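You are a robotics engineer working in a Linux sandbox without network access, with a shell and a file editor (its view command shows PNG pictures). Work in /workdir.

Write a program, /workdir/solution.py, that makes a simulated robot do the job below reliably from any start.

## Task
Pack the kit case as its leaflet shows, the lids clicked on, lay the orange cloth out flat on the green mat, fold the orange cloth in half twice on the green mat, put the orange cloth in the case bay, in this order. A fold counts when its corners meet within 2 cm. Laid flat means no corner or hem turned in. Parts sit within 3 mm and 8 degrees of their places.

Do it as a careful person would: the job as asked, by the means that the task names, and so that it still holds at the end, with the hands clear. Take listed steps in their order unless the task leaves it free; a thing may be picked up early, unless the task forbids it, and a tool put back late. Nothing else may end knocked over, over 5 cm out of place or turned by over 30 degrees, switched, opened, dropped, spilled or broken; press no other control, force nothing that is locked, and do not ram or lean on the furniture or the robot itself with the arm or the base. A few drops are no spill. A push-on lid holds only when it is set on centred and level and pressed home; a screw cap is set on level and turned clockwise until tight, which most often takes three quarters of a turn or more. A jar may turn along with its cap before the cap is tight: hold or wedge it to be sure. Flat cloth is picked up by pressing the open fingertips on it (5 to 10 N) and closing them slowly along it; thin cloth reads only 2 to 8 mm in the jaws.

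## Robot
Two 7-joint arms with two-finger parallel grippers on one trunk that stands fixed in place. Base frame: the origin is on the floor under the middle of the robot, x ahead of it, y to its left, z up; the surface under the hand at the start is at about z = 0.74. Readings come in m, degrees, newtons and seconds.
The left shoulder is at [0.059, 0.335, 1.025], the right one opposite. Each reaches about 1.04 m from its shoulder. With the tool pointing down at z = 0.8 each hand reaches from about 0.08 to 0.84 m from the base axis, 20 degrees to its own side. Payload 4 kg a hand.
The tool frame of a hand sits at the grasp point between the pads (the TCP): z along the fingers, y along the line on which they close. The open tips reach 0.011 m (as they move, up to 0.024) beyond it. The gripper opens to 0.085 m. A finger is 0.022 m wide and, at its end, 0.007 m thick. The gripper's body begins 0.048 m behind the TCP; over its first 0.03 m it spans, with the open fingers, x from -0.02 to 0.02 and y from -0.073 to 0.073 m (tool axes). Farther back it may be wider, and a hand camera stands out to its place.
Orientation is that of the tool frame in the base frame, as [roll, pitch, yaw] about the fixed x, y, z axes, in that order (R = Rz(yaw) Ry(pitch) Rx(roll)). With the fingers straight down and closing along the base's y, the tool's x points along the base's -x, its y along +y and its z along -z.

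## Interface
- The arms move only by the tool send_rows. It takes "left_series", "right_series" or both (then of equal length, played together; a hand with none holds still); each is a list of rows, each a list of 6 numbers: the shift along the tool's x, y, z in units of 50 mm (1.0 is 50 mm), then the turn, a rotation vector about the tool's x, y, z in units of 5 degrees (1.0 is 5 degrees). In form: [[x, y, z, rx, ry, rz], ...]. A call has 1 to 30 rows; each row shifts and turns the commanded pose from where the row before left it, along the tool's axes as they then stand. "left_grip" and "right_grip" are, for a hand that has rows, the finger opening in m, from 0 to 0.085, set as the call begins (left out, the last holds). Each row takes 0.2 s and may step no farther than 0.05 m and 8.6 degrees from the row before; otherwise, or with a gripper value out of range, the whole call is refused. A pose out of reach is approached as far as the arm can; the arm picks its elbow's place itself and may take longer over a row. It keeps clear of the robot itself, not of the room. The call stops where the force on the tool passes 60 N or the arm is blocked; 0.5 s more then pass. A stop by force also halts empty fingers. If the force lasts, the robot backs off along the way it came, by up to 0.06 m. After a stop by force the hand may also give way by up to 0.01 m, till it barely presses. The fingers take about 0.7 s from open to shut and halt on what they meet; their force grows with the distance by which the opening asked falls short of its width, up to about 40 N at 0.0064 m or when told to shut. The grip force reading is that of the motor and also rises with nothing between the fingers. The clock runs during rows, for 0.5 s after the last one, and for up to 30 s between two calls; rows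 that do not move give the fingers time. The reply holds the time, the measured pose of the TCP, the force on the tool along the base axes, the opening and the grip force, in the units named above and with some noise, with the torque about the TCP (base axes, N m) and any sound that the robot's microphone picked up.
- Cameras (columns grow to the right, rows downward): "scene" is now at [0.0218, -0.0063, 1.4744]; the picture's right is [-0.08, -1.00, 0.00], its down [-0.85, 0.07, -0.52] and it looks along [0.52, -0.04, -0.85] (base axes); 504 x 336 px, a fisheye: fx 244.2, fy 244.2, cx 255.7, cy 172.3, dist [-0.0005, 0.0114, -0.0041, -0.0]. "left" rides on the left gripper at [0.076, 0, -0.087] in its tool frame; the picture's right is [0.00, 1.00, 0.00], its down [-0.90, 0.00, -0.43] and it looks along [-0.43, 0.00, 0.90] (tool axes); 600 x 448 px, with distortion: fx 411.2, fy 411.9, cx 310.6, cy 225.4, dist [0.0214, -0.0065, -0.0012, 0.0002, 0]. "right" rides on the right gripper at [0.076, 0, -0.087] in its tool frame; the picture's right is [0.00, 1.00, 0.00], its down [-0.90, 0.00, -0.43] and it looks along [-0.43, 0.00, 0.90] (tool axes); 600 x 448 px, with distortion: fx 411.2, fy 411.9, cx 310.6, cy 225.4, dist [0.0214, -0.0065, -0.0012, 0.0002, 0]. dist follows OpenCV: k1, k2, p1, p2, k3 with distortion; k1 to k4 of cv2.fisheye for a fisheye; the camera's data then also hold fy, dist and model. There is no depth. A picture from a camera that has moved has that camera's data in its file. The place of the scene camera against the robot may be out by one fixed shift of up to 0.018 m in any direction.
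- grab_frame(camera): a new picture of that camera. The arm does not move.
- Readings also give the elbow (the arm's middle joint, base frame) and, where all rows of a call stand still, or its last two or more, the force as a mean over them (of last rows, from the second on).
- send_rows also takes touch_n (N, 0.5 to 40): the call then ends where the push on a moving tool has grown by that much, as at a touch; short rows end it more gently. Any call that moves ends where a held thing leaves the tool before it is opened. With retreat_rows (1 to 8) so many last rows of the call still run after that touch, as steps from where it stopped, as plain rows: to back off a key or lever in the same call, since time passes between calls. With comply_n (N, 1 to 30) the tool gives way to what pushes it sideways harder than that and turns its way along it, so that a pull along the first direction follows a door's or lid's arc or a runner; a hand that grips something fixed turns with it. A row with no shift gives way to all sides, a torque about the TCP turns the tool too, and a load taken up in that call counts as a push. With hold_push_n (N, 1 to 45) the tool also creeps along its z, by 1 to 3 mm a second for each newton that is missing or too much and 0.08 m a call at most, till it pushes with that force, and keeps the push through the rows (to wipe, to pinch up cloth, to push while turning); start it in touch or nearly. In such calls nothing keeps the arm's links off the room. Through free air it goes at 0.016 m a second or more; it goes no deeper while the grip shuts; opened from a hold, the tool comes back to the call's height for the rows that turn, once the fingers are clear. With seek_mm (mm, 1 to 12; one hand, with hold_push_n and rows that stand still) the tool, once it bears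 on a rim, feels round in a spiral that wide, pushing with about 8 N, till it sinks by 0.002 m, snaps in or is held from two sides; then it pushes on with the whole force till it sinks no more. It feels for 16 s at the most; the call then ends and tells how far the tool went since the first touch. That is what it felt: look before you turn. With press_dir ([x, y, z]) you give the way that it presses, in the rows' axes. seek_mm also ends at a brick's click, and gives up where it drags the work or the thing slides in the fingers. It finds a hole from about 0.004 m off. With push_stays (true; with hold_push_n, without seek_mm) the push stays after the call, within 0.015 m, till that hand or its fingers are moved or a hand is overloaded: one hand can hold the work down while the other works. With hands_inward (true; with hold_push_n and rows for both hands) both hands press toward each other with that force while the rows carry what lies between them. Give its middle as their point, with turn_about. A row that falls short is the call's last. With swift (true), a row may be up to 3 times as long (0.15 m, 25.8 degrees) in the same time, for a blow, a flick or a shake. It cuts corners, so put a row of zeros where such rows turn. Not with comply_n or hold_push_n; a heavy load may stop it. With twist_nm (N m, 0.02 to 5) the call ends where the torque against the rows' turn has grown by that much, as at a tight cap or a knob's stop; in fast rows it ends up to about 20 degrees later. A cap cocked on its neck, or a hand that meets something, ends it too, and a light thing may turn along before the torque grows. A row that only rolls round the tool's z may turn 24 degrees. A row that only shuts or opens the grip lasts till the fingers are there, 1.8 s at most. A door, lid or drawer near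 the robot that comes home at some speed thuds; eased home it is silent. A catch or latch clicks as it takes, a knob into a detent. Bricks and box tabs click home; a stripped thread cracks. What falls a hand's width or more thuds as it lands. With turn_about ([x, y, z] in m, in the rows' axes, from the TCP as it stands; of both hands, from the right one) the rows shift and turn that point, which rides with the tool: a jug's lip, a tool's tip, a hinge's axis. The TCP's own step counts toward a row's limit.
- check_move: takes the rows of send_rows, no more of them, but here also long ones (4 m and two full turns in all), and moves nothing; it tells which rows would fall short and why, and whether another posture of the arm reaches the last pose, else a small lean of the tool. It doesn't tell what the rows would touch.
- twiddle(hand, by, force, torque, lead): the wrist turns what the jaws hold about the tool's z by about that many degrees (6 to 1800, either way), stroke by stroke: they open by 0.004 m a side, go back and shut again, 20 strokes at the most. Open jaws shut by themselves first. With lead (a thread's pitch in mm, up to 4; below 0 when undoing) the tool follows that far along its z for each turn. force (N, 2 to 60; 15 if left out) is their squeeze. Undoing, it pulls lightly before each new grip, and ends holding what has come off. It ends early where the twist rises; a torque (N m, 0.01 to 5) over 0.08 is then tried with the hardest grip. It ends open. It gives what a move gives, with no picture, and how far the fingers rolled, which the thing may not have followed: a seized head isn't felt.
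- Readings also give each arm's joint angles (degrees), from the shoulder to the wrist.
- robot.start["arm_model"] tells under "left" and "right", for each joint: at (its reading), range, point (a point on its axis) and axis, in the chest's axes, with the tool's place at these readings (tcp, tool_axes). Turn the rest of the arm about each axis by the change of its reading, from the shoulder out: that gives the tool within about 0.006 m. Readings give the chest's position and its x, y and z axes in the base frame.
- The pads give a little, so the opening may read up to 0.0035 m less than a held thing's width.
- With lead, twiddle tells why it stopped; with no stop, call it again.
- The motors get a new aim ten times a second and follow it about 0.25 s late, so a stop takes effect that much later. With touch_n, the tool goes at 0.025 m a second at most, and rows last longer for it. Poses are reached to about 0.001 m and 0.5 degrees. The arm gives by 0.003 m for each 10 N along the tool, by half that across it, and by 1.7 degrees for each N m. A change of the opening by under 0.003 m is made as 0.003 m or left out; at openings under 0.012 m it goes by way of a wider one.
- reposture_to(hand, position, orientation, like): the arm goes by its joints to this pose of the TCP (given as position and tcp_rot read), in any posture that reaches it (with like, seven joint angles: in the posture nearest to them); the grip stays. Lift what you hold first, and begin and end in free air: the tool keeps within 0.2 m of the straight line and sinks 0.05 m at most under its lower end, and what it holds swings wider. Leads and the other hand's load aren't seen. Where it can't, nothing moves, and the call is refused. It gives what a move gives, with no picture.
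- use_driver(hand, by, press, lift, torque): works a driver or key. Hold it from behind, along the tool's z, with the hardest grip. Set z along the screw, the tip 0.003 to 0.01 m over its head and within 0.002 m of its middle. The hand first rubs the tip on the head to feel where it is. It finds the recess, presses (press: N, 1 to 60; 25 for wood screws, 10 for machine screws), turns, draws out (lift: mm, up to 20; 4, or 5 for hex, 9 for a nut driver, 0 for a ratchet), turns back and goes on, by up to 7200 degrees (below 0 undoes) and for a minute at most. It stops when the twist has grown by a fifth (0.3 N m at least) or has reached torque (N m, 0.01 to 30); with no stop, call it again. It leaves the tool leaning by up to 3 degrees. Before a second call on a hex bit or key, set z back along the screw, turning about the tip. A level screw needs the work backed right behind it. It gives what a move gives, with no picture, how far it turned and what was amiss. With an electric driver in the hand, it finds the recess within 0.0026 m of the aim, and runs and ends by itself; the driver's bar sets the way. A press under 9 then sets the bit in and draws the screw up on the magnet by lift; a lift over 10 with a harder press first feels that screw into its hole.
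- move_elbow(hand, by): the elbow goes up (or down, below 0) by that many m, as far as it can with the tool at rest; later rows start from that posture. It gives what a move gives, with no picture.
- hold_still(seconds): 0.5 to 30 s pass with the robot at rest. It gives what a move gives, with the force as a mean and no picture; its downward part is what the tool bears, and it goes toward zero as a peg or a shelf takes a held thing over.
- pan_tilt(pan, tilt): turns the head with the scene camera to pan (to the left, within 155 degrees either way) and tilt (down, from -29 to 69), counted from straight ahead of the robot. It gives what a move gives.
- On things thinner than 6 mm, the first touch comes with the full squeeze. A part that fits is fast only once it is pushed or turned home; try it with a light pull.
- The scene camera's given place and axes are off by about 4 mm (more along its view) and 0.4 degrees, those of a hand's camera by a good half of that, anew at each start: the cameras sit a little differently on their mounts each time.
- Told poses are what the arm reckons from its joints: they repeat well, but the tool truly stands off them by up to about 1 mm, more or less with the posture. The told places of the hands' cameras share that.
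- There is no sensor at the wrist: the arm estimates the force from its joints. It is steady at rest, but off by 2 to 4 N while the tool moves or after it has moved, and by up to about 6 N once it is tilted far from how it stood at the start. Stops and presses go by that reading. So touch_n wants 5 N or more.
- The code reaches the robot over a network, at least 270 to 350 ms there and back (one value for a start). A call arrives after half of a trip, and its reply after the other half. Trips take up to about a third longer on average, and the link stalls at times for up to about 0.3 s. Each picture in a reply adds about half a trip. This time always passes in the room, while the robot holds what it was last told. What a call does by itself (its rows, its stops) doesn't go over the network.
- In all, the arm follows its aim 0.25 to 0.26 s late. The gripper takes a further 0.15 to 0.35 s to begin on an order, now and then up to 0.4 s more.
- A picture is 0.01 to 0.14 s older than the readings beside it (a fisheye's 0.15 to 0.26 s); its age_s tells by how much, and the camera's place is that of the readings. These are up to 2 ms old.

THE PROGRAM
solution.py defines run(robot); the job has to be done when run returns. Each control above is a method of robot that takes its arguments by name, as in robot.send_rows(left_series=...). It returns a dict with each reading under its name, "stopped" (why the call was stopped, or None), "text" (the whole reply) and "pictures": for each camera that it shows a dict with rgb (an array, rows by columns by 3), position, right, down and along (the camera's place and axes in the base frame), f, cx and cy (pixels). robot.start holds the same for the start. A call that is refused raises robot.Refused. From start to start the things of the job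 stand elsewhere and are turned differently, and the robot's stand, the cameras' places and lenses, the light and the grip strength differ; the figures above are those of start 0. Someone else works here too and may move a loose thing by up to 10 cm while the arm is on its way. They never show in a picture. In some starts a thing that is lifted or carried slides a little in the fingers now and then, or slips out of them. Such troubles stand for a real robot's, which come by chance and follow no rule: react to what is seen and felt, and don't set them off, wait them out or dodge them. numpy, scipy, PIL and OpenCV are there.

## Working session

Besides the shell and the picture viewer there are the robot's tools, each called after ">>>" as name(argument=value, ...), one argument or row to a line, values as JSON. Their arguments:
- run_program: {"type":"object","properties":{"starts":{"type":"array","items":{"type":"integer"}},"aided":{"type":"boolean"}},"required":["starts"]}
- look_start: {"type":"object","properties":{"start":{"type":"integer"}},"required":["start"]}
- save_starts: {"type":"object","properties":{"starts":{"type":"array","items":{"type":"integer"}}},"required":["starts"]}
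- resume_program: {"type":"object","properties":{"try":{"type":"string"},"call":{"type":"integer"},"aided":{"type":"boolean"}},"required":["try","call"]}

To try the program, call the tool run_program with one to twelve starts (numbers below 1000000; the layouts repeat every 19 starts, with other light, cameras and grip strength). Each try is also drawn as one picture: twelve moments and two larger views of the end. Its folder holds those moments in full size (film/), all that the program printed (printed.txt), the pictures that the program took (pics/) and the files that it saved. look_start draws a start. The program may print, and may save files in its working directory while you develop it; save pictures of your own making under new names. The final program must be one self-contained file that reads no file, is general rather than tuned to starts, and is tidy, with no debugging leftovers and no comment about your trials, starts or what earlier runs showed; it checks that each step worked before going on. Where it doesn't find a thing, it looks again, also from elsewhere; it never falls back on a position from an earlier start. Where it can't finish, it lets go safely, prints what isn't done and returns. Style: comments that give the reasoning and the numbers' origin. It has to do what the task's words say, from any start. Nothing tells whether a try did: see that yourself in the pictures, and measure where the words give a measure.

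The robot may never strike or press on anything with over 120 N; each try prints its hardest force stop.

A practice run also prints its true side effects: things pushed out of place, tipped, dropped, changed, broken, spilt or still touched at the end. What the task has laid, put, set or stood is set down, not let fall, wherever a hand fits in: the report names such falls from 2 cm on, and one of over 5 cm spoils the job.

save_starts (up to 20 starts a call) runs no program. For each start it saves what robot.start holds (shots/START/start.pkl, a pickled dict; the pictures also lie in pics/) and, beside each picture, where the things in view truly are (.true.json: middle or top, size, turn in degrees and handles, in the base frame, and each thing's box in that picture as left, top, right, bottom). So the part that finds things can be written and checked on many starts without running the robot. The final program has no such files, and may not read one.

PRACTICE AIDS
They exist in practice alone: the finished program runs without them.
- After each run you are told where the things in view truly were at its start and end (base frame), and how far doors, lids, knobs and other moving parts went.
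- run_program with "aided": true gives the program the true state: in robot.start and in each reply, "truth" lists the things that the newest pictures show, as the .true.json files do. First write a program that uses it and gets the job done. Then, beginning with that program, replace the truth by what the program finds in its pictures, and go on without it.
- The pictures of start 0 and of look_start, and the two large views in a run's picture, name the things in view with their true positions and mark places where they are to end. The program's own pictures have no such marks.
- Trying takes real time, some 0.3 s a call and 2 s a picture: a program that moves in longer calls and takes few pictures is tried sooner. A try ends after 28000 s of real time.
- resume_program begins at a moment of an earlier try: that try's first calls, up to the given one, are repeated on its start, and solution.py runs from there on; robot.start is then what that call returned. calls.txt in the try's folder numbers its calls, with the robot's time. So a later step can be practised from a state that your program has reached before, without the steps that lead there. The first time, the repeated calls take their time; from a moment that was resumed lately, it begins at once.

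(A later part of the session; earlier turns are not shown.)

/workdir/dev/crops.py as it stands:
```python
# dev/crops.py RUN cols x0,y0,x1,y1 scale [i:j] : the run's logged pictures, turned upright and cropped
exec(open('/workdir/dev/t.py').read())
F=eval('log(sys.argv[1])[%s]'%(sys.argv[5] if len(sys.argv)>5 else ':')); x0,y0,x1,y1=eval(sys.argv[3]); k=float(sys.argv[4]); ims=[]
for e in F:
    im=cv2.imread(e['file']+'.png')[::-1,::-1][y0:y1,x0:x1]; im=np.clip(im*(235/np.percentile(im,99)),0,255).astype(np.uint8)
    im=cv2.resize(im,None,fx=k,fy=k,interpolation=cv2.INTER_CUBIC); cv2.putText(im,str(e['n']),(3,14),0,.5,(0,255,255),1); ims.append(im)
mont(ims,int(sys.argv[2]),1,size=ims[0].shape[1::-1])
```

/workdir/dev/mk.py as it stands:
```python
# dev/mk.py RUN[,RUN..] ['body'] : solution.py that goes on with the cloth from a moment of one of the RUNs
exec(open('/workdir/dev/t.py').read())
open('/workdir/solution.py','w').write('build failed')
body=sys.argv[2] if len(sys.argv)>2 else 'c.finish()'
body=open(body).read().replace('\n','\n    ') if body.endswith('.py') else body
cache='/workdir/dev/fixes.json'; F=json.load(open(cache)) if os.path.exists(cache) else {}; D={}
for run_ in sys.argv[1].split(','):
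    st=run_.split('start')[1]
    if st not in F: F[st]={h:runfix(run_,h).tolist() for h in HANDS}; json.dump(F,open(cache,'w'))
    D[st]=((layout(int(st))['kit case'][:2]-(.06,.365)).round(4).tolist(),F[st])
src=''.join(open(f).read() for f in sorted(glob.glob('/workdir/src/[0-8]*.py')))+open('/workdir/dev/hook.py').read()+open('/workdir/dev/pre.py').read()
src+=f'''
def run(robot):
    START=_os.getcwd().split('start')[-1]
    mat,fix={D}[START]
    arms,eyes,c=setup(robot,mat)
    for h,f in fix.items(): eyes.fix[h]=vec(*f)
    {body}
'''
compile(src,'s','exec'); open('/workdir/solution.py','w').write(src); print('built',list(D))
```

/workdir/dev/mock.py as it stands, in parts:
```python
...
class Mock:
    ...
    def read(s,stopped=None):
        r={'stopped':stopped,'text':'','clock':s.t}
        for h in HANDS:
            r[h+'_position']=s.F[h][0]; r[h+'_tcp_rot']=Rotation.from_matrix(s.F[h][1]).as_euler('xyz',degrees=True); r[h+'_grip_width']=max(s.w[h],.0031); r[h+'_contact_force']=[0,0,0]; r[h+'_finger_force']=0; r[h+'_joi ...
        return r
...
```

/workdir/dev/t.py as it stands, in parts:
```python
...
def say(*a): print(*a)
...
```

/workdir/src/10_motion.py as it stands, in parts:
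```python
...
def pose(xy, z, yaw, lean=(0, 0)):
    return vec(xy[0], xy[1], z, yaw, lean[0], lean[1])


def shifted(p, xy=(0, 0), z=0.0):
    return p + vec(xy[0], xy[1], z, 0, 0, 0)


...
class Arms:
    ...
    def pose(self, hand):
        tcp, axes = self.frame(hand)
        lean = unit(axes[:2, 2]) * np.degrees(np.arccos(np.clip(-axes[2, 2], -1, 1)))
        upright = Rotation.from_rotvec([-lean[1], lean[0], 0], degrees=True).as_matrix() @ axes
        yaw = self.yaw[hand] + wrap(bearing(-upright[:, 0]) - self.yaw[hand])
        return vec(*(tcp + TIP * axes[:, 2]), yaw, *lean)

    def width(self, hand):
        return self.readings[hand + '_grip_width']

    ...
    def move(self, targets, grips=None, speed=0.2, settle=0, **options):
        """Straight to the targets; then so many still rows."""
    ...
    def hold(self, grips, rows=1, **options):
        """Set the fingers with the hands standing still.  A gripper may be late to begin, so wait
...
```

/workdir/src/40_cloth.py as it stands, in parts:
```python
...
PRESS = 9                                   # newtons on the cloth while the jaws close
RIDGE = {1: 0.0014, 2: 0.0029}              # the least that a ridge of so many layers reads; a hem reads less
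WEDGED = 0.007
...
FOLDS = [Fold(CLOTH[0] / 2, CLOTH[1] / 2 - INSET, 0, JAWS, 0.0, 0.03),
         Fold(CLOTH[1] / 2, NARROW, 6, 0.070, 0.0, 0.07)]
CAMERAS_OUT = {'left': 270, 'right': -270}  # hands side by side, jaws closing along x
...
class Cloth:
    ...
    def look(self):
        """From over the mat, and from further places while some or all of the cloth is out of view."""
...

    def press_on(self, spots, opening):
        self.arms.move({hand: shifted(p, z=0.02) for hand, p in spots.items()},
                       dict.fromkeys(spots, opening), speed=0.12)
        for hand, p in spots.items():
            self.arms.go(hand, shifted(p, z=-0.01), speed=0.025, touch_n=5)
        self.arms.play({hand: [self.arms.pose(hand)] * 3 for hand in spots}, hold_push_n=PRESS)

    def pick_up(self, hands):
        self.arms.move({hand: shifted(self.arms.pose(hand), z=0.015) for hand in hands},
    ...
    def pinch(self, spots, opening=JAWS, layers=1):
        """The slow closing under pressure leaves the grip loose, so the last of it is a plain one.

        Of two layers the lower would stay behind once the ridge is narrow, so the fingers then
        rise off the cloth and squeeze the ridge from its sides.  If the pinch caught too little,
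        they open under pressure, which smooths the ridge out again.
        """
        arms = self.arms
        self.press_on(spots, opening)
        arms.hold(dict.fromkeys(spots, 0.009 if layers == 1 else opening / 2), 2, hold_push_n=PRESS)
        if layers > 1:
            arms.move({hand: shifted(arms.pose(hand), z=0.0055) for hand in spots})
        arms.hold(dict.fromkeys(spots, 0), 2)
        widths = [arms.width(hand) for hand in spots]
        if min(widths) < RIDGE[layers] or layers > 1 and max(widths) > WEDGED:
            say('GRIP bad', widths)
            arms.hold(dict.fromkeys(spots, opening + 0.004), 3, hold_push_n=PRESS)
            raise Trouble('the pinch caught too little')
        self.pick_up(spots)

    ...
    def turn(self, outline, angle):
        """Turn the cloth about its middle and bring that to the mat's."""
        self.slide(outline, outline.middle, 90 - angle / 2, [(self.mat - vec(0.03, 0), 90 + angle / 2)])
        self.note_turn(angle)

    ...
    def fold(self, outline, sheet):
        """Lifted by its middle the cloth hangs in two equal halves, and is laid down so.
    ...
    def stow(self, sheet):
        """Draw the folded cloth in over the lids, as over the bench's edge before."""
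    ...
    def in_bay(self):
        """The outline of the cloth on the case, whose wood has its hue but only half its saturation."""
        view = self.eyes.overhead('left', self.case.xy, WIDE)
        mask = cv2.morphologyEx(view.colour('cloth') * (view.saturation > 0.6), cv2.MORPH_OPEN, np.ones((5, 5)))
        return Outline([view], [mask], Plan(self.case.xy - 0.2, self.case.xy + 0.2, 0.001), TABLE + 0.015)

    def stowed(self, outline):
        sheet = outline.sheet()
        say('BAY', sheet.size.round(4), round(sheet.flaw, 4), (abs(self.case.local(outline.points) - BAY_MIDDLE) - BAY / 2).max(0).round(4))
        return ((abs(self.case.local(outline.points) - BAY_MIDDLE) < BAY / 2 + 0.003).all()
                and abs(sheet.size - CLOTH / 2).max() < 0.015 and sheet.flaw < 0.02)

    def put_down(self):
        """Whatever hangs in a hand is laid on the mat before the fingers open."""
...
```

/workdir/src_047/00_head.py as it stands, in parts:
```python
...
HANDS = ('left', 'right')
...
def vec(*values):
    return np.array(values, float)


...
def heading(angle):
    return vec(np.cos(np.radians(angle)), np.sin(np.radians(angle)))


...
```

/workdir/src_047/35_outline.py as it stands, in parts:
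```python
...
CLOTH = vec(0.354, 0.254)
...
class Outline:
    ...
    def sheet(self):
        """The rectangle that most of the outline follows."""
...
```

View /workdir/v/a.png

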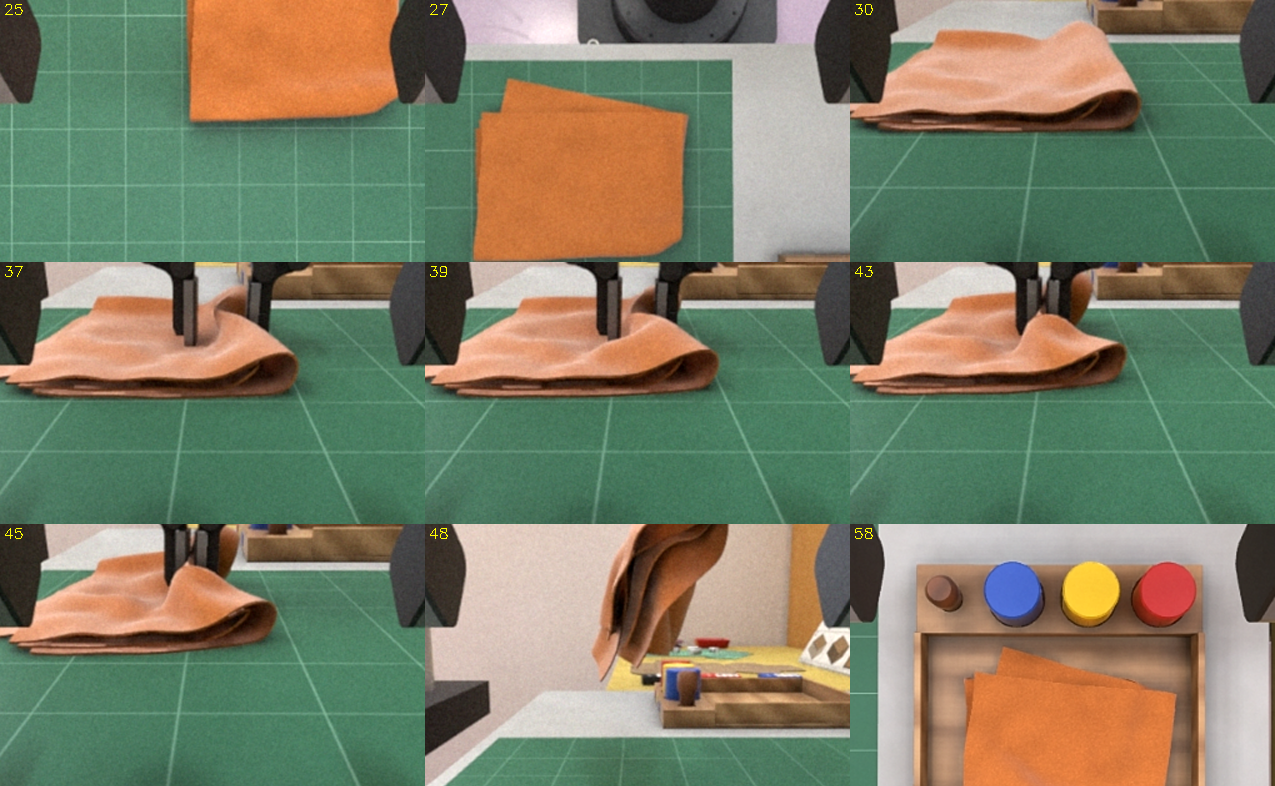

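```bash
cd /workdir && grep -E '^[0-9]+ [lr] ' runs/052_start57/log.txt | cut -c1-130 | sed -n 11,42p; cat dev/z2.py | head -30
```

```text
8 l 0.4633 -0.0832 0.7342 274 0 -6 F -0.8 1.7 8.8 w 0.071 3.5 q 41 51 -2 83 -3 40 -134 t 634.0 36 {'hold_push_n': 9} 
8 r 0.4717 -0.2185 0.7351 -266 -0 6 F -1.1 0.5 9.2 w 0.0707 2.6 q 9 40 -1 111 -11 27 -86 t 634.0 36 {'hold_push_n': 9} 
9 l 0.4640 -0.0845 0.7416 274 0 -6 F 0.9 -0.2 10.1 w 0.0311 0.9 q 41 50 -2 82 -3 41 -134 t 636.8 51 {'hold_push_n': 9} 
9 r 0.4732 -0.2184 0.7425 -266 0 6 F 1.0 -0.2 9.6 w 0.0337 1.9 q 10 39 0 111 -11 28 -87 t 636.8 51 {'hold_push_n': 9} 
10 l 0.4626 -0.0824 0.7420 274 0 -6 F 1.4 1.2 2.6 w 0.0311 0.4 q 41 50 -2 83 -3 42 -134 t 637.9 56  
10 r 0.4710 -0.2191 0.7433 -266 -0 6 F 1.1 -0.4 0.0 w 0.0333 0.3 q 10 39 0 111 -11 28 -86 t 637.9 56  
11 l 0.4625 -0.0824 0.7427 274 0 -6 F 0.0 0.3 5.6 w 0.0048 6.1 q 42 50 -2 83 -3 41 -134 t 644.0 87  
11 r 0.4707 -0.2187 0.7439 -266 -0 6 F 1.7 -0.2 2.4 w 0.0037 42.4 q 10 39 0 111 -11 29 -86 t 644.0 87  
12 l 0.4625 -0.0824 0.7427 274 0 -6 F 0.0 0.3 5.6 w 0.0048 5.5 q 42 50 -2 83 -3 41 -134 t 645.2 93  
12 r 0.4707 -0.2187 0.7439 -266 -0 6 F 1.6 -0.2 2.4 w 0.0037 42.9 q 10 39 0 111 -11 29 -86 t 645.2 93  
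13 l 0.4625 -0.0824 0.7427 274 0 -6 F -0.1 0.4 5.7 w 0.0048 5.9 q 42 50 -2 83 -3 41 -134 t 646.5 100  
13 r 0.4707 -0.2187 0.7439 -266 -0 6 F 1.7 -0.2 2.4 w 0.0037 42.9 q 10 39 0 111 -11 29 -86 t 646.5 100  
14 l 0.4625 -0.0824 0.7427 274 0 -6 F 0.0 0.4 5.6 w 0.0048 5.8 q 42 50 -2 83 -3 41 -134 t 647.7 106  
14 r 0.4707 -0.2187 0.7439 -266 -0 6 F 1.7 -0.1 2.4 w 0.0037 42.4 q 10 39 0 111 -11 29 -86 t 647.7 106  
15 l 0.4625 -0.0819 0.7552 274 0 -6 F 1.4 -0.3 0.5 w 0.0048 6.0 q 42 49 -1 83 -3 43 -134 t 648.9 113  
15 r 0.4706 -0.2191 0.7586 -266 -0 6 F 0.0 1.2 -1.2 w 0.0037 42.8 q 10 37 0 111 -11 31 -87 t 648.9 113  
16 l 0.4625 -0.0816 0.8971 274 0 -6 F -0.6 -0.5 0.4 w 0.0048 5.6 q 42 38 0 75 -4 62 -135 t 650.7 126  
16 r 0.4712 -0.2180 0.8965 -266 -0 6 F 0.3 -0.5 -0.5 w 0.0037 43.0 q 12 23 3 102 -8 54 -90 t 650.7 126  
17 l 0.2505 -0.0770 0.8826 270 -0 -6 F -0.4 0.2 1.2 w 0.0048 5.4 q 60 24 -2 103 -2 46 -152 t 653.1 143  
17 r 0.2498 -0.2131 0.8819 -270 0 6 F 1.6 -0.3 -0.3 w 0.0037 42.8 q 21 -1 -1 138 -8 40 -106 t 653.1 143  
18 l 0.3247 -0.0767 0.7784 270 -0 -6 F 1.0 -1.3 -0.4 w 0.0048 5.6 q 51 38 -4 103 -1 33 -143 t 655.4 158  
18 r 0.3252 -0.2143 0.7777 -270 -0 6 F 0.7 0.3 -0.4 w 0.0037 43.1 q 13 25 -4 136 -12 17 -95 t 655.4 158  
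19 l 0.4122 -0.0766 0.7644 270 -0 -6 F 0.2 -0.4 2.0 w 0.0048 5.7 q 43 44 -5 91 0 38 -136 t 657.2 170  
19 r 0.4116 -0.2136 0.7643 -270 0 6 F 0.5 0.5 -1.1 w 0.0037 42.4 q 10 32 -3 122 -9 24 -95 t 657.2 170  
20 l 0.4470 -0.0769 0.7556 270 -35 -6 F 0.2 1.8 0.2 w 0.0044 5.2 q 28 73 -16 41 -8 91 -125 t 659.2 187  
20 r 0.4475 -0.2138 0.7559 -270 -35 6 F 2.9 -0.7 2.7 w 0.0037 42.6 q 7 58 -2 75 -8 80 -94 t 659.2 187  
21 l 0.4470 -0.0768 0.7558 270 -35 -6 F 0.1 1.9 0.1 w 0.0255 0.1 q 28 73 -16 41 -8 91 -125 t 661.0 197  
21 r 0.4471 -0.2138 0.7560 -270 -35 6 F 3.0 -0.9 2.2 w 0.0255 0.1 q 7 58 -2 75 -8 80 -94 t 661.0 197  
22 l 0.4864 -0.0768 0.7593 270 -32 -6 F 0.6 1.7 0.0 w 0.0255 0.1 q 28 76 -15 30 -7 97 -124 t 663.1 207  
22 r 0.4867 -0.2138 0.7593 -270 -35 6 F 1.9 -0.3 0.9 w 0.0255 0.0 q 6 62 -1 64 -8 87 -95 t 663.1 207  
23 l 0.4870 -0.0762 0.8205 270 -31 -6 F 0.2 0.9 -1.0 w 0.0255 0.0 q 28 71 -15 29 -8 101 -126 t 664.3 209  
23 r 0.4870 -0.2139 0.8209 -270 -35 6 F 2.4 0.1 0.8 w 0.0255 0.0 q 6 57 -3 63 -7 93 -96 t 664.3 209  
def state():
    o=c.look(); s=o.sheet(); say('SHEET', round(o.area / CLOTH.prod(), 3), s.xy.round(4), round(s.yaw, 1), s.size.round(4), round(s.flaw, 4)); return o,s
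def C(): eyes.look('scene'); return vec(*TRUTH['orange cloth']['own_corners'])
o,sheet=state()
along=wrap(sheet.yaw,180); across=along+90; way=heading(along)
arms.move({hand: reachable(hand, p) for hand, p in c.pair(sheet.xy, 0.90, NARROW + 0.04, across, 10).items()}, speed=0.24)
for F,opening,half,tilt,roll,dx in [(7,.05,.07,6,0,0),(7,.05,.07,6,.7,.02),(14,.05,.07,6,.7,-.02),(7,.08,.07,6,.7,0),(14,.08,.07,6,-.7,.02),(20,.05,.07,6,-.7,-.02),(7,.05,.07,6,-.7,0),(14,.065,.07,6,1.2,0)]:
    spots={hand: p+vec(0,0,0,0,*roll*way) for hand, p in c.pair(sheet.xy+dx*way, TABLE, half, across, tilt).items()}
    arms.move({hand: shifted(p, z=0.05) for hand, p in spots.items()},dict.fromkeys(HANDS,opening))
    C0=C()
    c.press_on(spots, opening)
    arms.play({hand: [arms.pose(hand)] * 4 for hand in HANDS}, hold_push_n=F)
    M=[round(float(vec(*arms.readings[h+'_moment'])[:2]@heading(across)),2) for h in HANDS]; Fz=[arms.push(h)[2] for h in HANDS]
    arms.hold(dict.fromkeys(spots, 0.009), 2, hold_push_n=F)
    Fz+=[arms.push(h)[2] for h in HANDS]
    arms.hold(dict.fromkeys(spots, 0), 2)
    d=(C()-C0)[:,:2]@way*1000
    say('NOTE',(F,opening,roll),'w',[arms.width(h) for h in HANDS],'far top,bottom',d[[0,3]].round(),'near',d[[1,2]].round(),'M',M,'F',np.round(Fz).tolist())
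    arms.hold(dict.fromkeys(spots, opening), 3, hold_push_n=F)
    arms.rise(HANDS,.79,speed=.1)
state()
```

```bash
cd /workdir && ls runs/052_start57/film; python - <<'E'
import json
for n in ('341','367'):
    print(open(f'/workdir/runs/052_start57/pics/{n}_right.json').read()[:300])
E
pip list 2>/dev/null | head -40
```

```text
00_618s.png
01_618s.png
02_651s.png
03_651s.png
04_651s.png
05_686s.png
06_686s.png
07_723s.png
08_723s.png
09_723s.png
10_731s.png
11_731s.png
{"position": [0.5337, -0.2158, 1.1927], "right": [-0.0002, -1.0, 0.0033], "down": [-1.0, 0.0002, 0.0098], "along": [-0.0098, -0.0033, -1.0], "f": 411.2, "cx": 310.6, "cy": 225.4, "fy": 411.9, "dist": [0.0214, -0.0065, -0.0012, 0.0002, 0], "model": "radial", "age_s": 0.019}
{"position": [0.4151, -0.0967, 1.1927], "right": [-0.0033, -1.0, -0.0038], "down": [-1.0, 0.0033, 0.0091], "along": [-0.0091, 0.0038, -1.0], "f": 411.2, "cx": 310.6, "cy": 225.4, "fy": 411.9, "dist": [0.0214, -0.0065, -0.0012, 0.0002, 0], "model": "radial", "age_s": 0.022}
```

```bash
cd /workdir
python - <<'E'
p='/workdir/src/40_cloth.py'; s=open(p).read()
s=s.replace("""    def press_on(self, spots, opening):""","""    def press_on(self, spots, opening, force=PRESS):""")
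s=s.replace("""for hand in spots}, hold_push_n=PRESS)

    def pick_up""","""for hand in spots}, hold_push_n=force)

    def pick_up""")
a=s.index("        self.press_on(spots, opening)\n        arms.hold(dict.fromkeys(spots, 0.009 if"); b=s.index("        arms.hold(dict.fromkeys(spots, 0), 2)\n        widths")
s=s[:a]+"""        force = PRESS if layers == 1 else FIRM
        self.press_on(spots, opening, force)
        arms.hold(dict.fromkeys(spots, 0.009), 2, hold_push_n=force)
"""+s[b:]
s=s.replace("RIDGE = {","FIRM = 22\nRIDGE = {").replace("NARROW, 6, 0.070,","NARROW, 6, 0.046,")
open(p,'w').write(s)
E
cat > dev/z7.py <<'E'
def state():
    o=c.look(); s=o.sheet(); say('SHEET', round(o.area / CLOTH.prod(), 3), s.xy.round(4), round(s.yaw, 1), s.size.round(4), round(s.flaw, 4)); return o,s
def C(): eyes.look('right'); return vec(*TRUTH['orange cloth']['own_corners'])
c.folds=int(START=='57')
o,s=state()
if not c.folds:
    c.fold(o,s); o,s=state(); c.turn(o,-s.yaw%180); o,s=state()
C0=vec(*TRUTH['orange cloth']['own_corners']); hold=arms.hold
def spy(grips,*a,**k):
    hold(grips,*a,**k)
    if max(grips.values())<.01: say('NOTE',[arms.width(h) for h in HANDS],((C()-C0)[:,:2]@heading(s.yaw)*1000).round())
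arms.hold=spy
for opening in (.046,.046):
    FOLDS[1]=FOLDS[1]._replace(opening=opening)
    try: c.fold(o,s)
    except Trouble as t: say('TROUBLE',t); c.put_down()
    o,s=state()
    if c.folds==2: break
arms.hold=hold
if s.flaw>.02 or c.folds<2: return
c.stow(s); c.stowed(c.in_bay())
E
python dev/mk.py 042_start57,047_start87 dev/z7.py
```

```text
built ['57', '87']
```

>>> resume_program(
  try="042_start57",
  call=292,
  aided=true,
)

```text
start 57: the program ran to its end; ended at 697 s after 38 calls; force stops 0; side effects: none; picture: runs/053_start57/film.png
truly, at the start (base frame, m): red parts pot middle [0.435, 0.073, 0.761], turned -96.0 degrees; yellow parts pot middle [0.439, 0.249, 0.761], turned -89.0 degrees; blue parts pot middle [0.419, 0.152, 0.761], turned -117.0 degrees; dark pusher middle [0.341, 0.055, 0.768], turned -179.0 degrees; red pot lid middle [0.346, 0.214, 0.748], turned 1.0 degrees; yellow pot lid middle [0.42, -0.093, 0.748], turned -145.0 degrees; blue pot lid middle [0.358, 0.3, 0.748], turned 106.0 degrees; orange cloth middle [0.657, -0.2, 0.758], its own corners [[0.542, -0.182, 0.741], [0.614, -0.3, 0.741], [0.774, -0.268, 0.741], [0.694, -0.141, 0.741]], 33% lying open; green mat top [0.535, -0.215, 0.74], turned -90.0 degrees; case bay top [0.621, 0.15, 0.746], turned -90.0 degrees; kit case middle [0.595, 0.15, 0.755], turned -90.0 degrees; black lock pack middle [0.495, 0.42, 0.748], turned -86.0 degrees; red lock pack middle [0.605, 0.42, 0.748], turned -93.0 degrees
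truly, at the end (base frame, m): red parts pot middle [0.506, 0.233, 0.767], turned -164.0 degrees; yellow parts pot middle [0.506, 0.173, 0.767], turned 171.0 degrees; blue parts pot middle [0.506, 0.113, 0.767], turned -176.0 degrees; dark pusher middle [0.506, 0.058, 0.774], turned -179.0 degrees; red pot lid middle [0.506, 0.233, 0.79], turned 1.0 degrees; yellow pot lid middle [0.506, 0.173, 0.79], turned -144.0 degrees; blue pot lid middle [0.506, 0.113, 0.79], turned 106.0 degrees; orange cloth middle [0.469, -0.154, 0.742], its own corners [[0.595, -0.235, 0.742], [0.35, -0.243, 0.743], [0.348, -0.244, 0.741], [0.596, -0.234, 0.741]], 50% lying open; green mat top [0.535, -0.215, 0.74], turned -90.0 degrees; case bay top [0.621, 0.149, 0.746], turned -90.0 degrees; black lock pack middle [0.495, 0.42, 0.748], turned -86.0 degrees; brown mailer right inner wall middle [0.555, 0.521, 0.741], turned to 0.0 degrees (shut 90.0, open 0.0); red lock pack middle [0.605, 0.42, 0.748], turned -93.0 degrees; brown mailer right front ear middle [0.468, 0.6, 0.741], turned to -0.0 degrees (shut 90.0, open 0.0); brown mailer right outer wall middle [0.555, 0.59, 0.741], turned to -0.0 degrees (shut 90.0, open 0.0); kit case middle [0.595, 0.149, 0.755], turned -90.0 degrees
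truly, parts that move: brown mailer right inner wall turns from 90 (shut) to 0 (open) degrees: 0 at the start, 0 to 0 on the way, 0 at the end; brown mailer right front ear turns from 90 (shut) to 0 (open) degrees: -0 at the start, -0 to -0 on the way, -0 at the end; brown mailer right outer wall turns from 90 (shut) to 0 (open) degrees: -0 at the start, -0 to -0 on the way, -0 at the end
```

>>> resume_program(
  try="047_start87",
  call=262,
  aided=true,
)

```text
start 87: the program ran to its end; ended at 708 s after 71 calls; force stops 0; side effects: none; picture: runs/054_start87/film.png
truly, at the start (base frame, m): red parts pot middle [0.528, 0.214, 0.761], turned 57.0 degrees; yellow parts pot middle [0.546, 0.348, 0.761], turned -93.0 degrees; blue parts pot middle [0.58, 0.284, 0.761], turned -90.0 degrees; dark pusher middle [0.566, 0.15, 0.768], turned 63.0 degrees; red pot lid middle [0.47, 0.31, 0.748], turned -169.0 degrees; yellow pot lid middle [0.526, 0.034, 0.748], turned 76.0 degrees; blue pot lid middle [0.473, 0.395, 0.748], turned -108.0 degrees; orange cloth middle [0.778, -0.089, 0.761], its own corners [[0.681, -0.073, 0.759], [0.744, -0.186, 0.742], [0.75, -0.146, 0.745], [0.816, 0.002, 0.741]], 22% lying open; green mat top [0.685, -0.115, 0.74], turned -90.0 degrees; case bay top [0.771, 0.25, 0.746], turned -90.0 degrees; kit case middle [0.745, 0.25, 0.755], turned -90.0 degrees; black lock pack middle [0.645, 0.52, 0.748], turned -86.0 degrees
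truly, at the end (base frame, m): red parts pot middle [0.657, 0.335, 0.767], turned 59.0 degrees; yellow parts pot middle [0.657, 0.275, 0.767], turned -160.0 degrees; blue parts pot middle [0.657, 0.215, 0.767], turned -168.0 degrees; dark pusher middle [0.657, 0.159, 0.774], turned 12.0 degrees; red pot lid middle [0.657, 0.335, 0.79], turned -170.0 degrees; yellow pot lid middle [0.657, 0.275, 0.79], turned 75.0 degrees; blue pot lid middle [0.657, 0.215, 0.79], turned -108.0 degrees; orange cloth middle [0.664, -0.118, 0.742], its own corners [[0.792, -0.204, 0.742], [0.547, -0.205, 0.741], [0.539, -0.202, 0.741], [0.789, -0.202, 0.741]], 51% lying open; green mat top [0.685, -0.115, 0.74], turned -90.0 degrees; case bay top [0.771, 0.25, 0.746], turned -90.0 degrees; black lock pack middle [0.645, 0.52, 0.748], turned -86.0 degrees
```

```bash
cd /workdir; python dev/off.py 053 054; grep -hE '^(GRIP|TROUBLE|SHEET|NOTE|BAY)' runs/05[34]_start*/log.txt | cut -c1-200
```

```text
053_start57 2 F1 size [259. 179.] flaw 4 0:(1,3,z2) 3:(3,1,z1) 1:(3,-0,z2) 2:(1,7,z1)
053_start57 21 F1 size [256. 177.] flaw 4 0:(-0,3,z2) 3:(-1,4,z1) 1:(3,2,z3) 2:(1,2,z1)
053_start57 38 F1 size [256. 176.] flaw 5 0:(4,-1,z2) 3:(3,0,z1) 1:(7,-1,z3) 2:(5,-2,z1)
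054_start87 24 F1 size [259. 176.] flaw 8 0:(-1,5,z1) 3:(4,8,z1) 1:(8,3,z1) 2:(-2,9,z1)
054_start87 35 F1 size [260. 178.] flaw 10 0:(-1,1,z1) 3:(3,4,z1) 1:(9,4,z1) 2:(0,8,z1)
054_start87 54 F1 size [258. 178.] flaw 8 0:(-1,1,z1) 3:(3,4,z1) 1:(12,2,z1) 2:(3,6,z1)
054_start87 71 F1 size [257. 177.] flaw 7 0:(-0,0,z2) 3:(3,2,z1) 1:(12,0,z1) 2:(4,3,z1)
SHEET 0.516 [ 0.4668 -0.15  ] 3.5 [0.2594 0.1787] 0.0042
NOTE [0.0092, 0.0085] [-18.  22.  21. -16.]
NOTE [0.0033, 0.0085] [-18.  20.  21. -16.]
GRIP bad [0.0033, 0.0085]
TROUBLE the pinch caught too little
SHEET 0.501 [ 0.4689 -0.1482] 2.9 [0.2557 0.1767] 0.0044
NOTE [0.0081, 0.0059] [-17.  25.  23. -13.]
NOTE [0.0081, 0.0059] [-17.  25.  23. -13.]
GRIP bad [0.0081, 0.0059]
TROUBLE the pinch caught too little
SHEET 0.5 [ 0.4685 -0.1503] 1.8 [0.2562 0.1759] 0.0047
SHEET 1.005 [ 0.6578 -0.1141] 0.2 [0.354  0.2551] 0.0078
GRIP [0.0024, 0.0024]
SHEET 0.507 [ 0.5742 -0.0833] 88.3 [0.2588 0.1761] 0.0083
SHEET 0.512 [ 0.6552 -0.1136] 0.8 [0.2595 0.1778] 0.0095
NOTE [0.0084, 0.008] [-13.  25.  25. -14.]
NOTE [0.0084, 0.008] [-13.  25.  25. -14.]
GRIP bad [0.0084, 0.008]
TROUBLE the pinch caught too little
SHEET 0.508 [ 0.6592 -0.1153] 0.2 [0.2577 0.1776] 0.0077
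NOTE [0.0109, 0.0073] [-12.  30.  30. -12.]
NOTE [0.0035, 0.0073] [-12.  29.  30. -12.]
GRIP bad [0.0035, 0.0073]
TROUBLE the pinch caught too little
SHEET 0.504 [ 0.6628 -0.1163] 0.3 [0.2568 0.1771] 0.0072
```

```bash
cd /workdir && grep -E '^[0-9]+ [lr] ' runs/053_start57/log.txt | cut -c1-130 | sed -n 9,24p;grep -E '^[0-9]+ [lr] ' runs/054_start87/log.txt | grep -A8 "hold_push_n': 22" | cut -c1-130 | head -40; python dev/crops.py 054_start87 4 150,100,430,260 1.15 -7:
```

```text
6 l 0.4633 -0.0821 0.7401 274 0 -6 F -1.0 -0.1 1.7 w 0.0462 0.4 q 42 50 -1 83 -3 41 -134 t 630.4 16 {'touch_n': 5} ["stopped in ro
7 r 0.4718 -0.2186 0.7412 -266 -0 6 F -0.6 -0.5 2.6 w 0.0462 0.8 q 9 39 -1 111 -10 28 -88 t 632.6 24 {'touch_n': 5} ["stopped in r
8 l 0.4659 -0.0851 0.7378 274 1 -6 F -1.2 1.0 16.7 w 0.0533 6.8 q 42 51 -1 83 -4 40 -133 t 634.8 35 {'hold_push_n': 22} 
8 r 0.4725 -0.2182 0.7402 -266 -0 6 F -3.4 -1.6 21.0 w 0.0477 5.4 q 9 40 -1 111 -10 28 -88 t 634.8 35 {'hold_push_n': 22} 
9 l 0.4675 -0.0864 0.7426 274 1 -7 F 0.0 1.0 23.0 w 0.0092 8.2 q 42 50 -1 83 -4 40 -134 t 637.9 55 {'hold_push_n': 22} 
9 r 0.4729 -0.2173 0.7433 -266 0 6 F -2.7 -0.7 22.2 w 0.0085 8.6 q 10 39 -1 111 -10 28 -88 t 637.9 55 {'hold_push_n': 22} 
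11 l 0.4679 -0.0864 0.7425 273 1 -7 F -0.4 0.4 22.9 w 0.0033 42.8 q 42 50 -1 83 -4 40 -133 t 644.4 93  
11 r 0.4729 -0.2172 0.7433 -266 0 6 F -2.7 -0.6 22.2 w 0.0085 8.1 q 10 39 -1 111 -10 28 -88 t 644.4 93  
13 l 0.4644 -0.0832 0.7398 274 1 -6 F 0.6 0.5 10.1 w 0.0474 0.2 q 42 50 -1 83 -4 41 -133 t 647.6 111 {'hold_push_n': 9} 
13 r 0.4723 -0.2182 0.7398 -266 -0 6 F 0.8 -1.1 8.7 w 0.0503 1.2 q 9 40 -1 111 -10 28 -87 t 647.6 111 {'hold_push_n': 9} 
14 l 0.4642 -0.0829 0.7399 273 1 -6 F 1.3 -1.3 8.1 w 0.0466 0.4 q 42 50 -1 83 -4 40 -133 t 649.1 119 {'hold_push_n': 9} 
14 r 0.4723 -0.2183 0.7398 -266 -0 6 F 0.8 -1.2 8.9 w 0.0503 1.5 q 9 40 -1 111 -10 28 -87 t 649.1 119 {'hold_push_n': 9} 
15 l 0.4643 -0.0831 0.7398 273 1 -6 F 1.2 -0.2 8.5 w 0.0466 1.1 q 42 50 -1 83 -4 40 -133 t 650.5 126 {'hold_push_n': 9} 
15 r 0.4723 -0.2182 0.7398 -266 -0 6 F 0.7 -1.2 8.8 w 0.0503 1.3 q 9 40 -1 111 -10 28 -87 t 650.5 126 {'hold_push_n': 9} 
16 l 0.4643 -0.0831 0.7398 273 1 -6 F 0.8 0.2 10.0 w 0.0474 1.6 q 42 50 -1 83 -4 40 -133 t 651.9 133 {'hold_push_n': 9} 
16 r 0.4723 -0.2182 0.7398 -266 -0 6 F 0.8 -1.1 8.7 w 0.0503 0.7 q 9 40 -1 111 -10 28 -87 t 651.9 133 {'hold_push_n': 9} 
41 l 0.6587 -0.0486 0.7392 271 1 -6 F -0.2 1.6 15.0 w 0.0469 2.9 q 34 68 13 43 -19 66 -112 t 645.8 255 {'hold_push_n': 22} 
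41 r 0.6610 -0.1801 0.7392 -269 1 6 F -1.0 -0.2 19.0 w 0.0465 4.2 q 14 57 7 68 -14 53 -90 t 645.8 255 {'hold_push_n': 22} 
42 l 0.6613 -0.0500 0.7427 271 1 -6 F 1.3 0.1 21.8 w 0.0084 4.3 q 34 68 14 41 -19 67 -112 t 648.9 272 {'hold_push_n': 22} 
42 r 0.6619 -0.1791 0.7419 -269 1 6 F -1.4 0.2 22.8 w 0.008 5.0 q 14 57 7 68 -14 54 -90 t 648.9 272 {'hold_push_n': 22} 
44 l 0.6613 -0.0500 0.7427 271 1 -6 F 1.2 0.2 21.9 w 0.0084 3.7 q 34 68 14 41 -19 67 -112 t 655.5 304  
44 r 0.6619 -0.1791 0.7419 -269 1 6 F -1.1 0.3 22.7 w 0.008 4.9 q 14 57 7 68 -14 54 -90 t 655.5 304  
45 l 0.6613 -0.0500 0.7427 271 1 -6 F 1.1 0.2 21.7 w 0.0084 4.1 q 34 68 14 41 -19 67 -112 t 656.8 309  
45 r 0.6619 -0.1791 0.7419 -269 1 6 F -1.2 0.2 22.8 w 0.008 4.7 q 14 57 7 68 -14 54 -90 t 656.8 309  
46 l 0.6613 -0.0500 0.7427 271 1 -6 F 1.1 0.2 21.8 w 0.0084 4.3 q 34 68 14 41 -19 67 -112 t 658.1 314  
46 r 0.6619 -0.1791 0.7419 -269 1 6 F -1.3 0.2 22.8 w 0.008 5.1 q 14 57 7 68 -14 54 -90 t 658.1 314  
47 l 0.6613 -0.0500 0.7427 271 1 -6 F 1.1 0.1 22.0 w 0.0084 4.2 q 34 68 14 41 -19 67 -112 t 659.3 318  
47 r 0.6619 -0.1791 0.7419 -269 1 6 F -1.3 0.3 22.8 w 0.008 5.0 q 14 57 7 68 -14 54 -90 t 659.3 318  
--
60 l 0.6615 -0.0497 0.7398 271 0 -6 F -0.9 1.3 16.1 w 0.0465 3.4 q 33 69 12 39 -18 68 -113 t 685.4 366 {'hold_push_n': 22} 
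60 r 0.6627 -0.1826 0.7392 -269 -0 5 F -4.5 -2.8 18.1 w 0.0473 4.6 q 14 57 8 66 -14 55 -91 t 685.4 366 {'hold_push_n': 22} 
61 l 0.6638 -0.0525 0.7425 271 1 -6 F 1.3 0.1 21.4 w 0.0109 8.1 q 33 69 13 39 -18 68 -113 t 688.5 380 {'hold_push_n': 22} 
61 r 0.6650 -0.1804 0.7420 -269 1 6 F -4.5 -1.3 23.4 w 0.0073 8.4 q 14 57 7 67 -15 55 -90 t 688.5 380 {'hold_push_n': 22} 
63 l 0.6640 -0.0527 0.7426 271 1 -6 F 1.8 -0.7 21.6 w 0.0035 38.0 q 33 69 13 40 -18 68 -113 t 695.2 428  
63 r 0.6651 -0.1804 0.7420 -269 1 6 F -4.5 -1.2 23.5 w 0.0073 8.0 q 14 57 7 67 -15 55 -90 t 695.2 428  
64 l 0.6640 -0.0527 0.7426 271 1 -6 F 1.8 -0.8 21.8 w 0.0035 37.8 q 33 69 13 40 -18 68 -113 t 696.5 439  
64 r 0.6651 -0.1803 0.7420 -269 1 6 F -4.6 -1.2 23.6 w 0.0073 8.4 q 14 57 7 67 -15 55 -90 t 696.5 439  
66 l 0.6604 -0.0493 0.7389 271 1 -6 F 0.7 -1.2 8.8 w 0.0508 0.8 q 33 69 13 40 -18 68 -113 t 699.4 456 {'hold_push_n': 9} 
66 r 0.6629 -0.1821 0.7380 -269 0 6 F -0.3 -1.5 10.7 w 0.0511 2.2 q 14 57 7 67 -15 54 -90 t 699.4 456 {'hold_push_n': 9} 
67 l 0.6604 -0.0493 0.7389 271 1 -6 F 0.7 -1.2 8.7 w 0.0508 1.5 q 33 69 13 40 -18 68 -113 t 700.6 460  
67 r 0.6629 -0.1821 0.7380 -269 0 6 F -0.5 -1.4 10.8 w 0.0511 2.6 q 14 57 7 67 -15 54 -90 t 700.6 460  
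```

View /workdir/v/a.png

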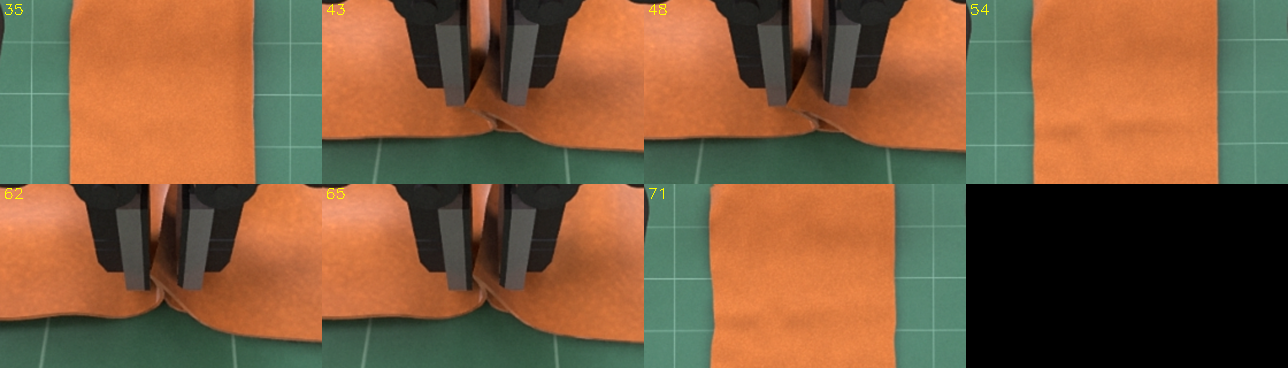

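```bash
cd /workdir && python - <<'E'
import glob,re,collections
rows=[]
for d in sorted(glob.glob('runs/04[2-9]_start*')+glob.glob('runs/05*_start*')):
    H={'l':[],'r':[]}
    for l in open(d+'/log.txt'):
        w=l.split()
        if len(w)>20 and w[1] in 'lr' and w[8]=='F':
            H[w[1]].append((int(w[0]),float(w[11]),float(w[13]),float(w[14]),float(w[w.index('t')+1]),'hold_push_n' in l and 'seek' not in l,float(w[4])))
    for h,L in H.items():
        for i in range(2,len(L)-4):
            a,b=L[i],L[i+1]
            if a[5] and not b[5] and .0045<a[2]<.016 and L[i-1][2]>.02:
                k=next((j for j in range(i+1,min(i+7,len(L))) if L[j][6]>.75),None)
                rows.append((d[5:],h,a[0],a[1],a[2],a[3],b[2],b[3],round(b[4]-a[4],1),L[k][2:4] if k else None))
print(len(rows))
weak=[r for r in rows if r[7]<20]
print(len(weak))
for r in weak[:50]: print(r)
import numpy as np
ok=np.array([r[3:9] for r in rows if r[7]>=20]); print(np.percentile(ok,[0,5,50,95,100],axis=0).round(4))
E
```

```text
245
120
('042_start57', 'l', 280, 7.3, 0.0089, 3.1, 0.0022, 19.9, 6.0, (0.0022, 19.4))
('042_start57', 'r', 163, 7.5, 0.0096, 3.4, 0.0033, 17.5, 6.0, (0.003, 14.7))
('042_start58', 'l', 172, -0.2, 0.0083, 0.1, 0.0, 18.4, 1.7, (0.0, 18.4))
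('042_start58', 'r', 290, 8.0, 0.0075, 1.6, 0.0023, 18.1, 2.7, (0.0023, 18.2))
('042_start58', 'r', 306, 7.0, 0.0091, 4.9, 0.0057, 19.9, 1.7, (0.0052, 17.9))
('042_start60', 'l', 203, 7.7, 0.0097, 2.1, 0.0035, 10.6, 6.0, (0.0031, 10.0))
('042_start60', 'l', 350, 6.6, 0.0101, 3.2, 0.0027, 7.3, 6.0, (0.0027, 7.6))
('042_start60', 'r', 195, 8.7, 0.009, 0.7, 0.0039, 17.3, 1.6, (0.0031, 28.0))
('042_start60', 'r', 350, 7.2, 0.0097, 2.5, 0.0027, 8.3, 6.0, (0.0027, 8.6))
('042_start61', 'l', 194, 7.6, 0.0089, 5.9, 0.0089, 6.0, 6.1, (0.0052, 31.4))
('042_start61', 'l', 275, 6.7, 0.0092, 0.7, 0.003, 15.5, 6.1, (0.0022, 14.4))
('042_start61', 'r', 214, 6.6, 0.0092, 1.3, 0.0019, 14.6, 6.0, (0.0019, 14.4))
('042_start61', 'r', 239, 7.0, 0.01, 2.2, 0.0033, 11.8, 6.0, (0.0022, 8.9))
('042_start61', 'r', 253, 7.2, 0.0089, 8.4, 0.0089, 8.9, 6.0, (0.003, 30.0))
('042_start61', 'r', 465, 6.2, 0.0085, 4.1, 0.0085, 4.1, 6.1, (0.0022, 23.3))
('042_start62', 'l', 206, 8.3, 0.0083, 7.9, 0.0083, 7.3, 6.1, (0.0032, 37.0))
('042_start62', 'r', 161, 7.4, 0.0076, 4.4, 0.0076, 3.9, 6.1, (0.0032, 37.9))
('042_start63', 'l', 169, 6.0, 0.0088, 4.3, 0.0088, 4.9, 6.1, (0.0032, 25.7))
('042_start63', 'l', 332, 7.3, 0.0088, 1.6, 0.0025, 18.1, 6.0, (0.0025, 18.2))
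('042_start63', 'r', 332, 7.3, 0.0088, 1.8, 0.0025, 16.6, 6.0, (0.0025, 17.0))
('042_start65', 'l', 169, 7.5, 0.0055, 5.2, 0.0055, 4.4, 6.0, (0.0031, 38.9))
('042_start65', 'l', 197, 7.1, 0.0082, 6.2, 0.0082, 6.2, 6.0, (0.0031, 34.9))
('042_start65', 'r', 161, 7.3, 0.0109, 13.6, 0.0039, 8.7, 6.1, (0.0039, 8.3))
('042_start65', 'r', 189, 7.1, 0.0094, 2.1, 0.0027, 17.0, 6.0, (0.0027, 17.1))
('042_start67', 'l', 169, 7.3, 0.0117, 15.4, 0.0062, 19.0, 1.7, (0.0047, 35.1))
('042_start67', 'l', 194, 6.5, 0.0066, 3.4, 0.0066, 3.0, 6.0, (0.002, 33.0))
('042_start67', 'l', 271, 7.6, 0.0086, 6.3, 0.0086, 5.7, 6.0, (0.0023, 28.8))
('042_start67', 'r', 186, 7.3, 0.0094, 1.3, 0.0027, 15.0, 6.0, (0.0027, 14.7))
('042_start67', 'r', 210, 7.6, 0.0062, 6.3, 0.0062, 6.3, 6.0, (0.0039, 34.5))
('042_start67', 'r', 238, 7.7, 0.0094, 0.8, 0.0023, 14.3, 6.0, (0.0023, 13.9))
('042_start68', 'l', 194, 7.5, 0.0076, 4.3, 0.0076, 4.7, 6.1, (0.0036, 24.2))
('042_start68', 'l', 222, 6.5, 0.0101, 3.0, 0.0067, 15.9, 1.7, (0.0059, 13.3))
('042_start68', 'l', 440, 7.0, 0.0101, 1.7, 0.0028, 7.4, 6.1, (0.0028, 7.2))
('042_start68', 'r', 161, 7.5, 0.0109, 5.2, 0.0056, 15.7, 2.0, (0.0045, 24.8))
('042_start68', 'r', 186, 6.9, 0.0076, 0.6, 0.0031, 19.5, 1.7, (0.0031, 19.5))
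('042_start68', 'r', 440, 6.9, 0.0104, 7.8, 0.0067, 14.6, 6.1, (0.0028, 25.0))
('042_start69', 'l', 189, 6.4, 0.0092, 0.9, 0.0024, 14.6, 6.1, (0.0024, 14.3))
('042_start69', 'l', 279, 7.2, 0.0096, 2.5, 0.0027, 12.3, 6.1, (0.0027, 12.6))
('042_start69', 'l', 294, 7.4, 0.0068, 3.8, 0.0068, 4.0, 6.0, (0.0032, 32.9))
('042_start69', 'r', 279, 6.7, 0.0092, 1.2, 0.0027, 12.5, 6.1, (0.0027, 12.9))
('042_start71', 'l', 170, 7.1, 0.0087, 0.0, 0.0011, 9.6, 6.0, (0.0011, 9.4))
('042_start71', 'l', 179, 0.7, 0.0084, 0.0, 0.0, 3.4, 1.7, (0.0, 3.4))
('042_start71', 'l', 311, 6.6, 0.0092, 1.7, 0.0028, 10.1, 6.1, (0.0028, 10.2))
('042_start71', 'r', 161, 7.4, 0.0101, 2.9, 0.0031, 7.6, 6.1, (0.0028, 6.9))
('042_start71', 'r', 192, 7.8, 0.0084, 0.9, 0.002, 14.0, 6.1, (0.002, 14.2))
('042_start71', 'r', 311, 5.3, 0.0092, 1.9, 0.0028, 10.8, 6.1, (0.0028, 10.5))
('042_start71', 'r', 327, 5.4, 0.0101, 1.8, 0.0031, 8.6, 6.1, (0.0031, 8.4))
('042_start73', 'l', 280, 7.6, 0.0058, 4.2, 0.0058, 4.4, 6.1, (0.0032, 41.9))
('042_start73', 'r', 262, 6.2, 0.0093, 0.1, 0.0026, 15.0, 6.1, (0.0026, 15.6))
('044_start57', 'l', 35, 13.0, 0.0081, 7.5, 0.0081, 7.4, 6.1, (0.0503, 0.1))
[[7.000e-01 5.000e-03 0.000e+00 0.000e+00 2.000e+01 1.400e+00]
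 [5.540e+00 6.200e-03 2.000e-02 2.000e-03 2.130e+01 1.600e+00]
 [8.200e+00 8.400e-03 2.100e+00 3.100e-03 2.980e+01 2.100e+00]
 [1.336e+01 1.090e-02 1.126e+01 7.200e-03 4.268e+01 6.100e+00]
 [2.600e+01 1.290e-02 2.230e+01 9.600e-03 4.470e+01 6.700e+00]]
```

```bash
cd /workdir && grep -E '^[0-9]+ [lr] ' runs/046_start57/log.txt | cut -c1-112 | grep -A6 -E "hold_push_n': (16|25)" | awk '{print $1,$2,$5,$12,$14,$15}' | tr '\n' ';' | cut -c1-2500; echo; grep -E '^[0-9]+ [lr] ' runs/046_start57/log.txt | awk '{print $1,$2,$5,$12,$14,$15}' | tail -22 | tr '\n' ';'
```

```text
100 r 0.7594 1.1 0.0548 0.0;101 l 0.7382 1.4 0.0555 0.1;102 r 0.7402 2.5 0.0548 0.4;103 l 0.7366 19.9 0.0573 6.0;103 r 0.7385 25.2 0.057 8.1;104 l 0.7421 26.0 0.0092 2.5;104 r 0.7435 23.5 0.0092 0.6;106 l 0.7426 26.1 0.0033 42.6;106 r 0.7434 26.6 0.0033 42.6;108 l 0.7424 4.3 0.0033 42.6;108 r 0.7454 1.8 0.0033 42.8;111 l 0.7425 6.2 0.0033 42.6;111 r 0.7444 3.4 0.0033 42.9;112 l 0.7373 7.2 0.0611 1.8;112 r 0.7384 5.9 0.0607 1.5;113 l 0.7857 0.8 0.0607 0.0;113 r 0.7867 0.3 0.0603 0.0;114 l 0.8211 0.2 0.0607 0.0;114 r 0.8204 -0.3 0.0603 0.0;115 l 1.0001 0.2 0.0851 0.0;115 r 1.0595 0.7 0.0851 0.0;117 r 1.0600 -1.2 0.0851 0.0;
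```

```bash
cd /workdir
python - <<'E'
p='/workdir/src/40_cloth.py'; s=open(p).read()
s=s.replace("""        arms.hold(dict.fromkeys(spots, 0), 2)
        widths""","""        if layers > 1:
            arms.move({hand: shifted(arms.pose(hand), z=GIVE * force) for hand in spots}, speed=0.03)
        arms.hold(dict.fromkeys(spots, 0), 2)
        widths""").replace("RIDGE = {","GIVE = 0.0006\nRIDGE = {")
open(p,'w').write(s)
E
python dev/mk.py 042_start57,047_start87 dev/z7.py
```

```text
built ['57', '87']
```

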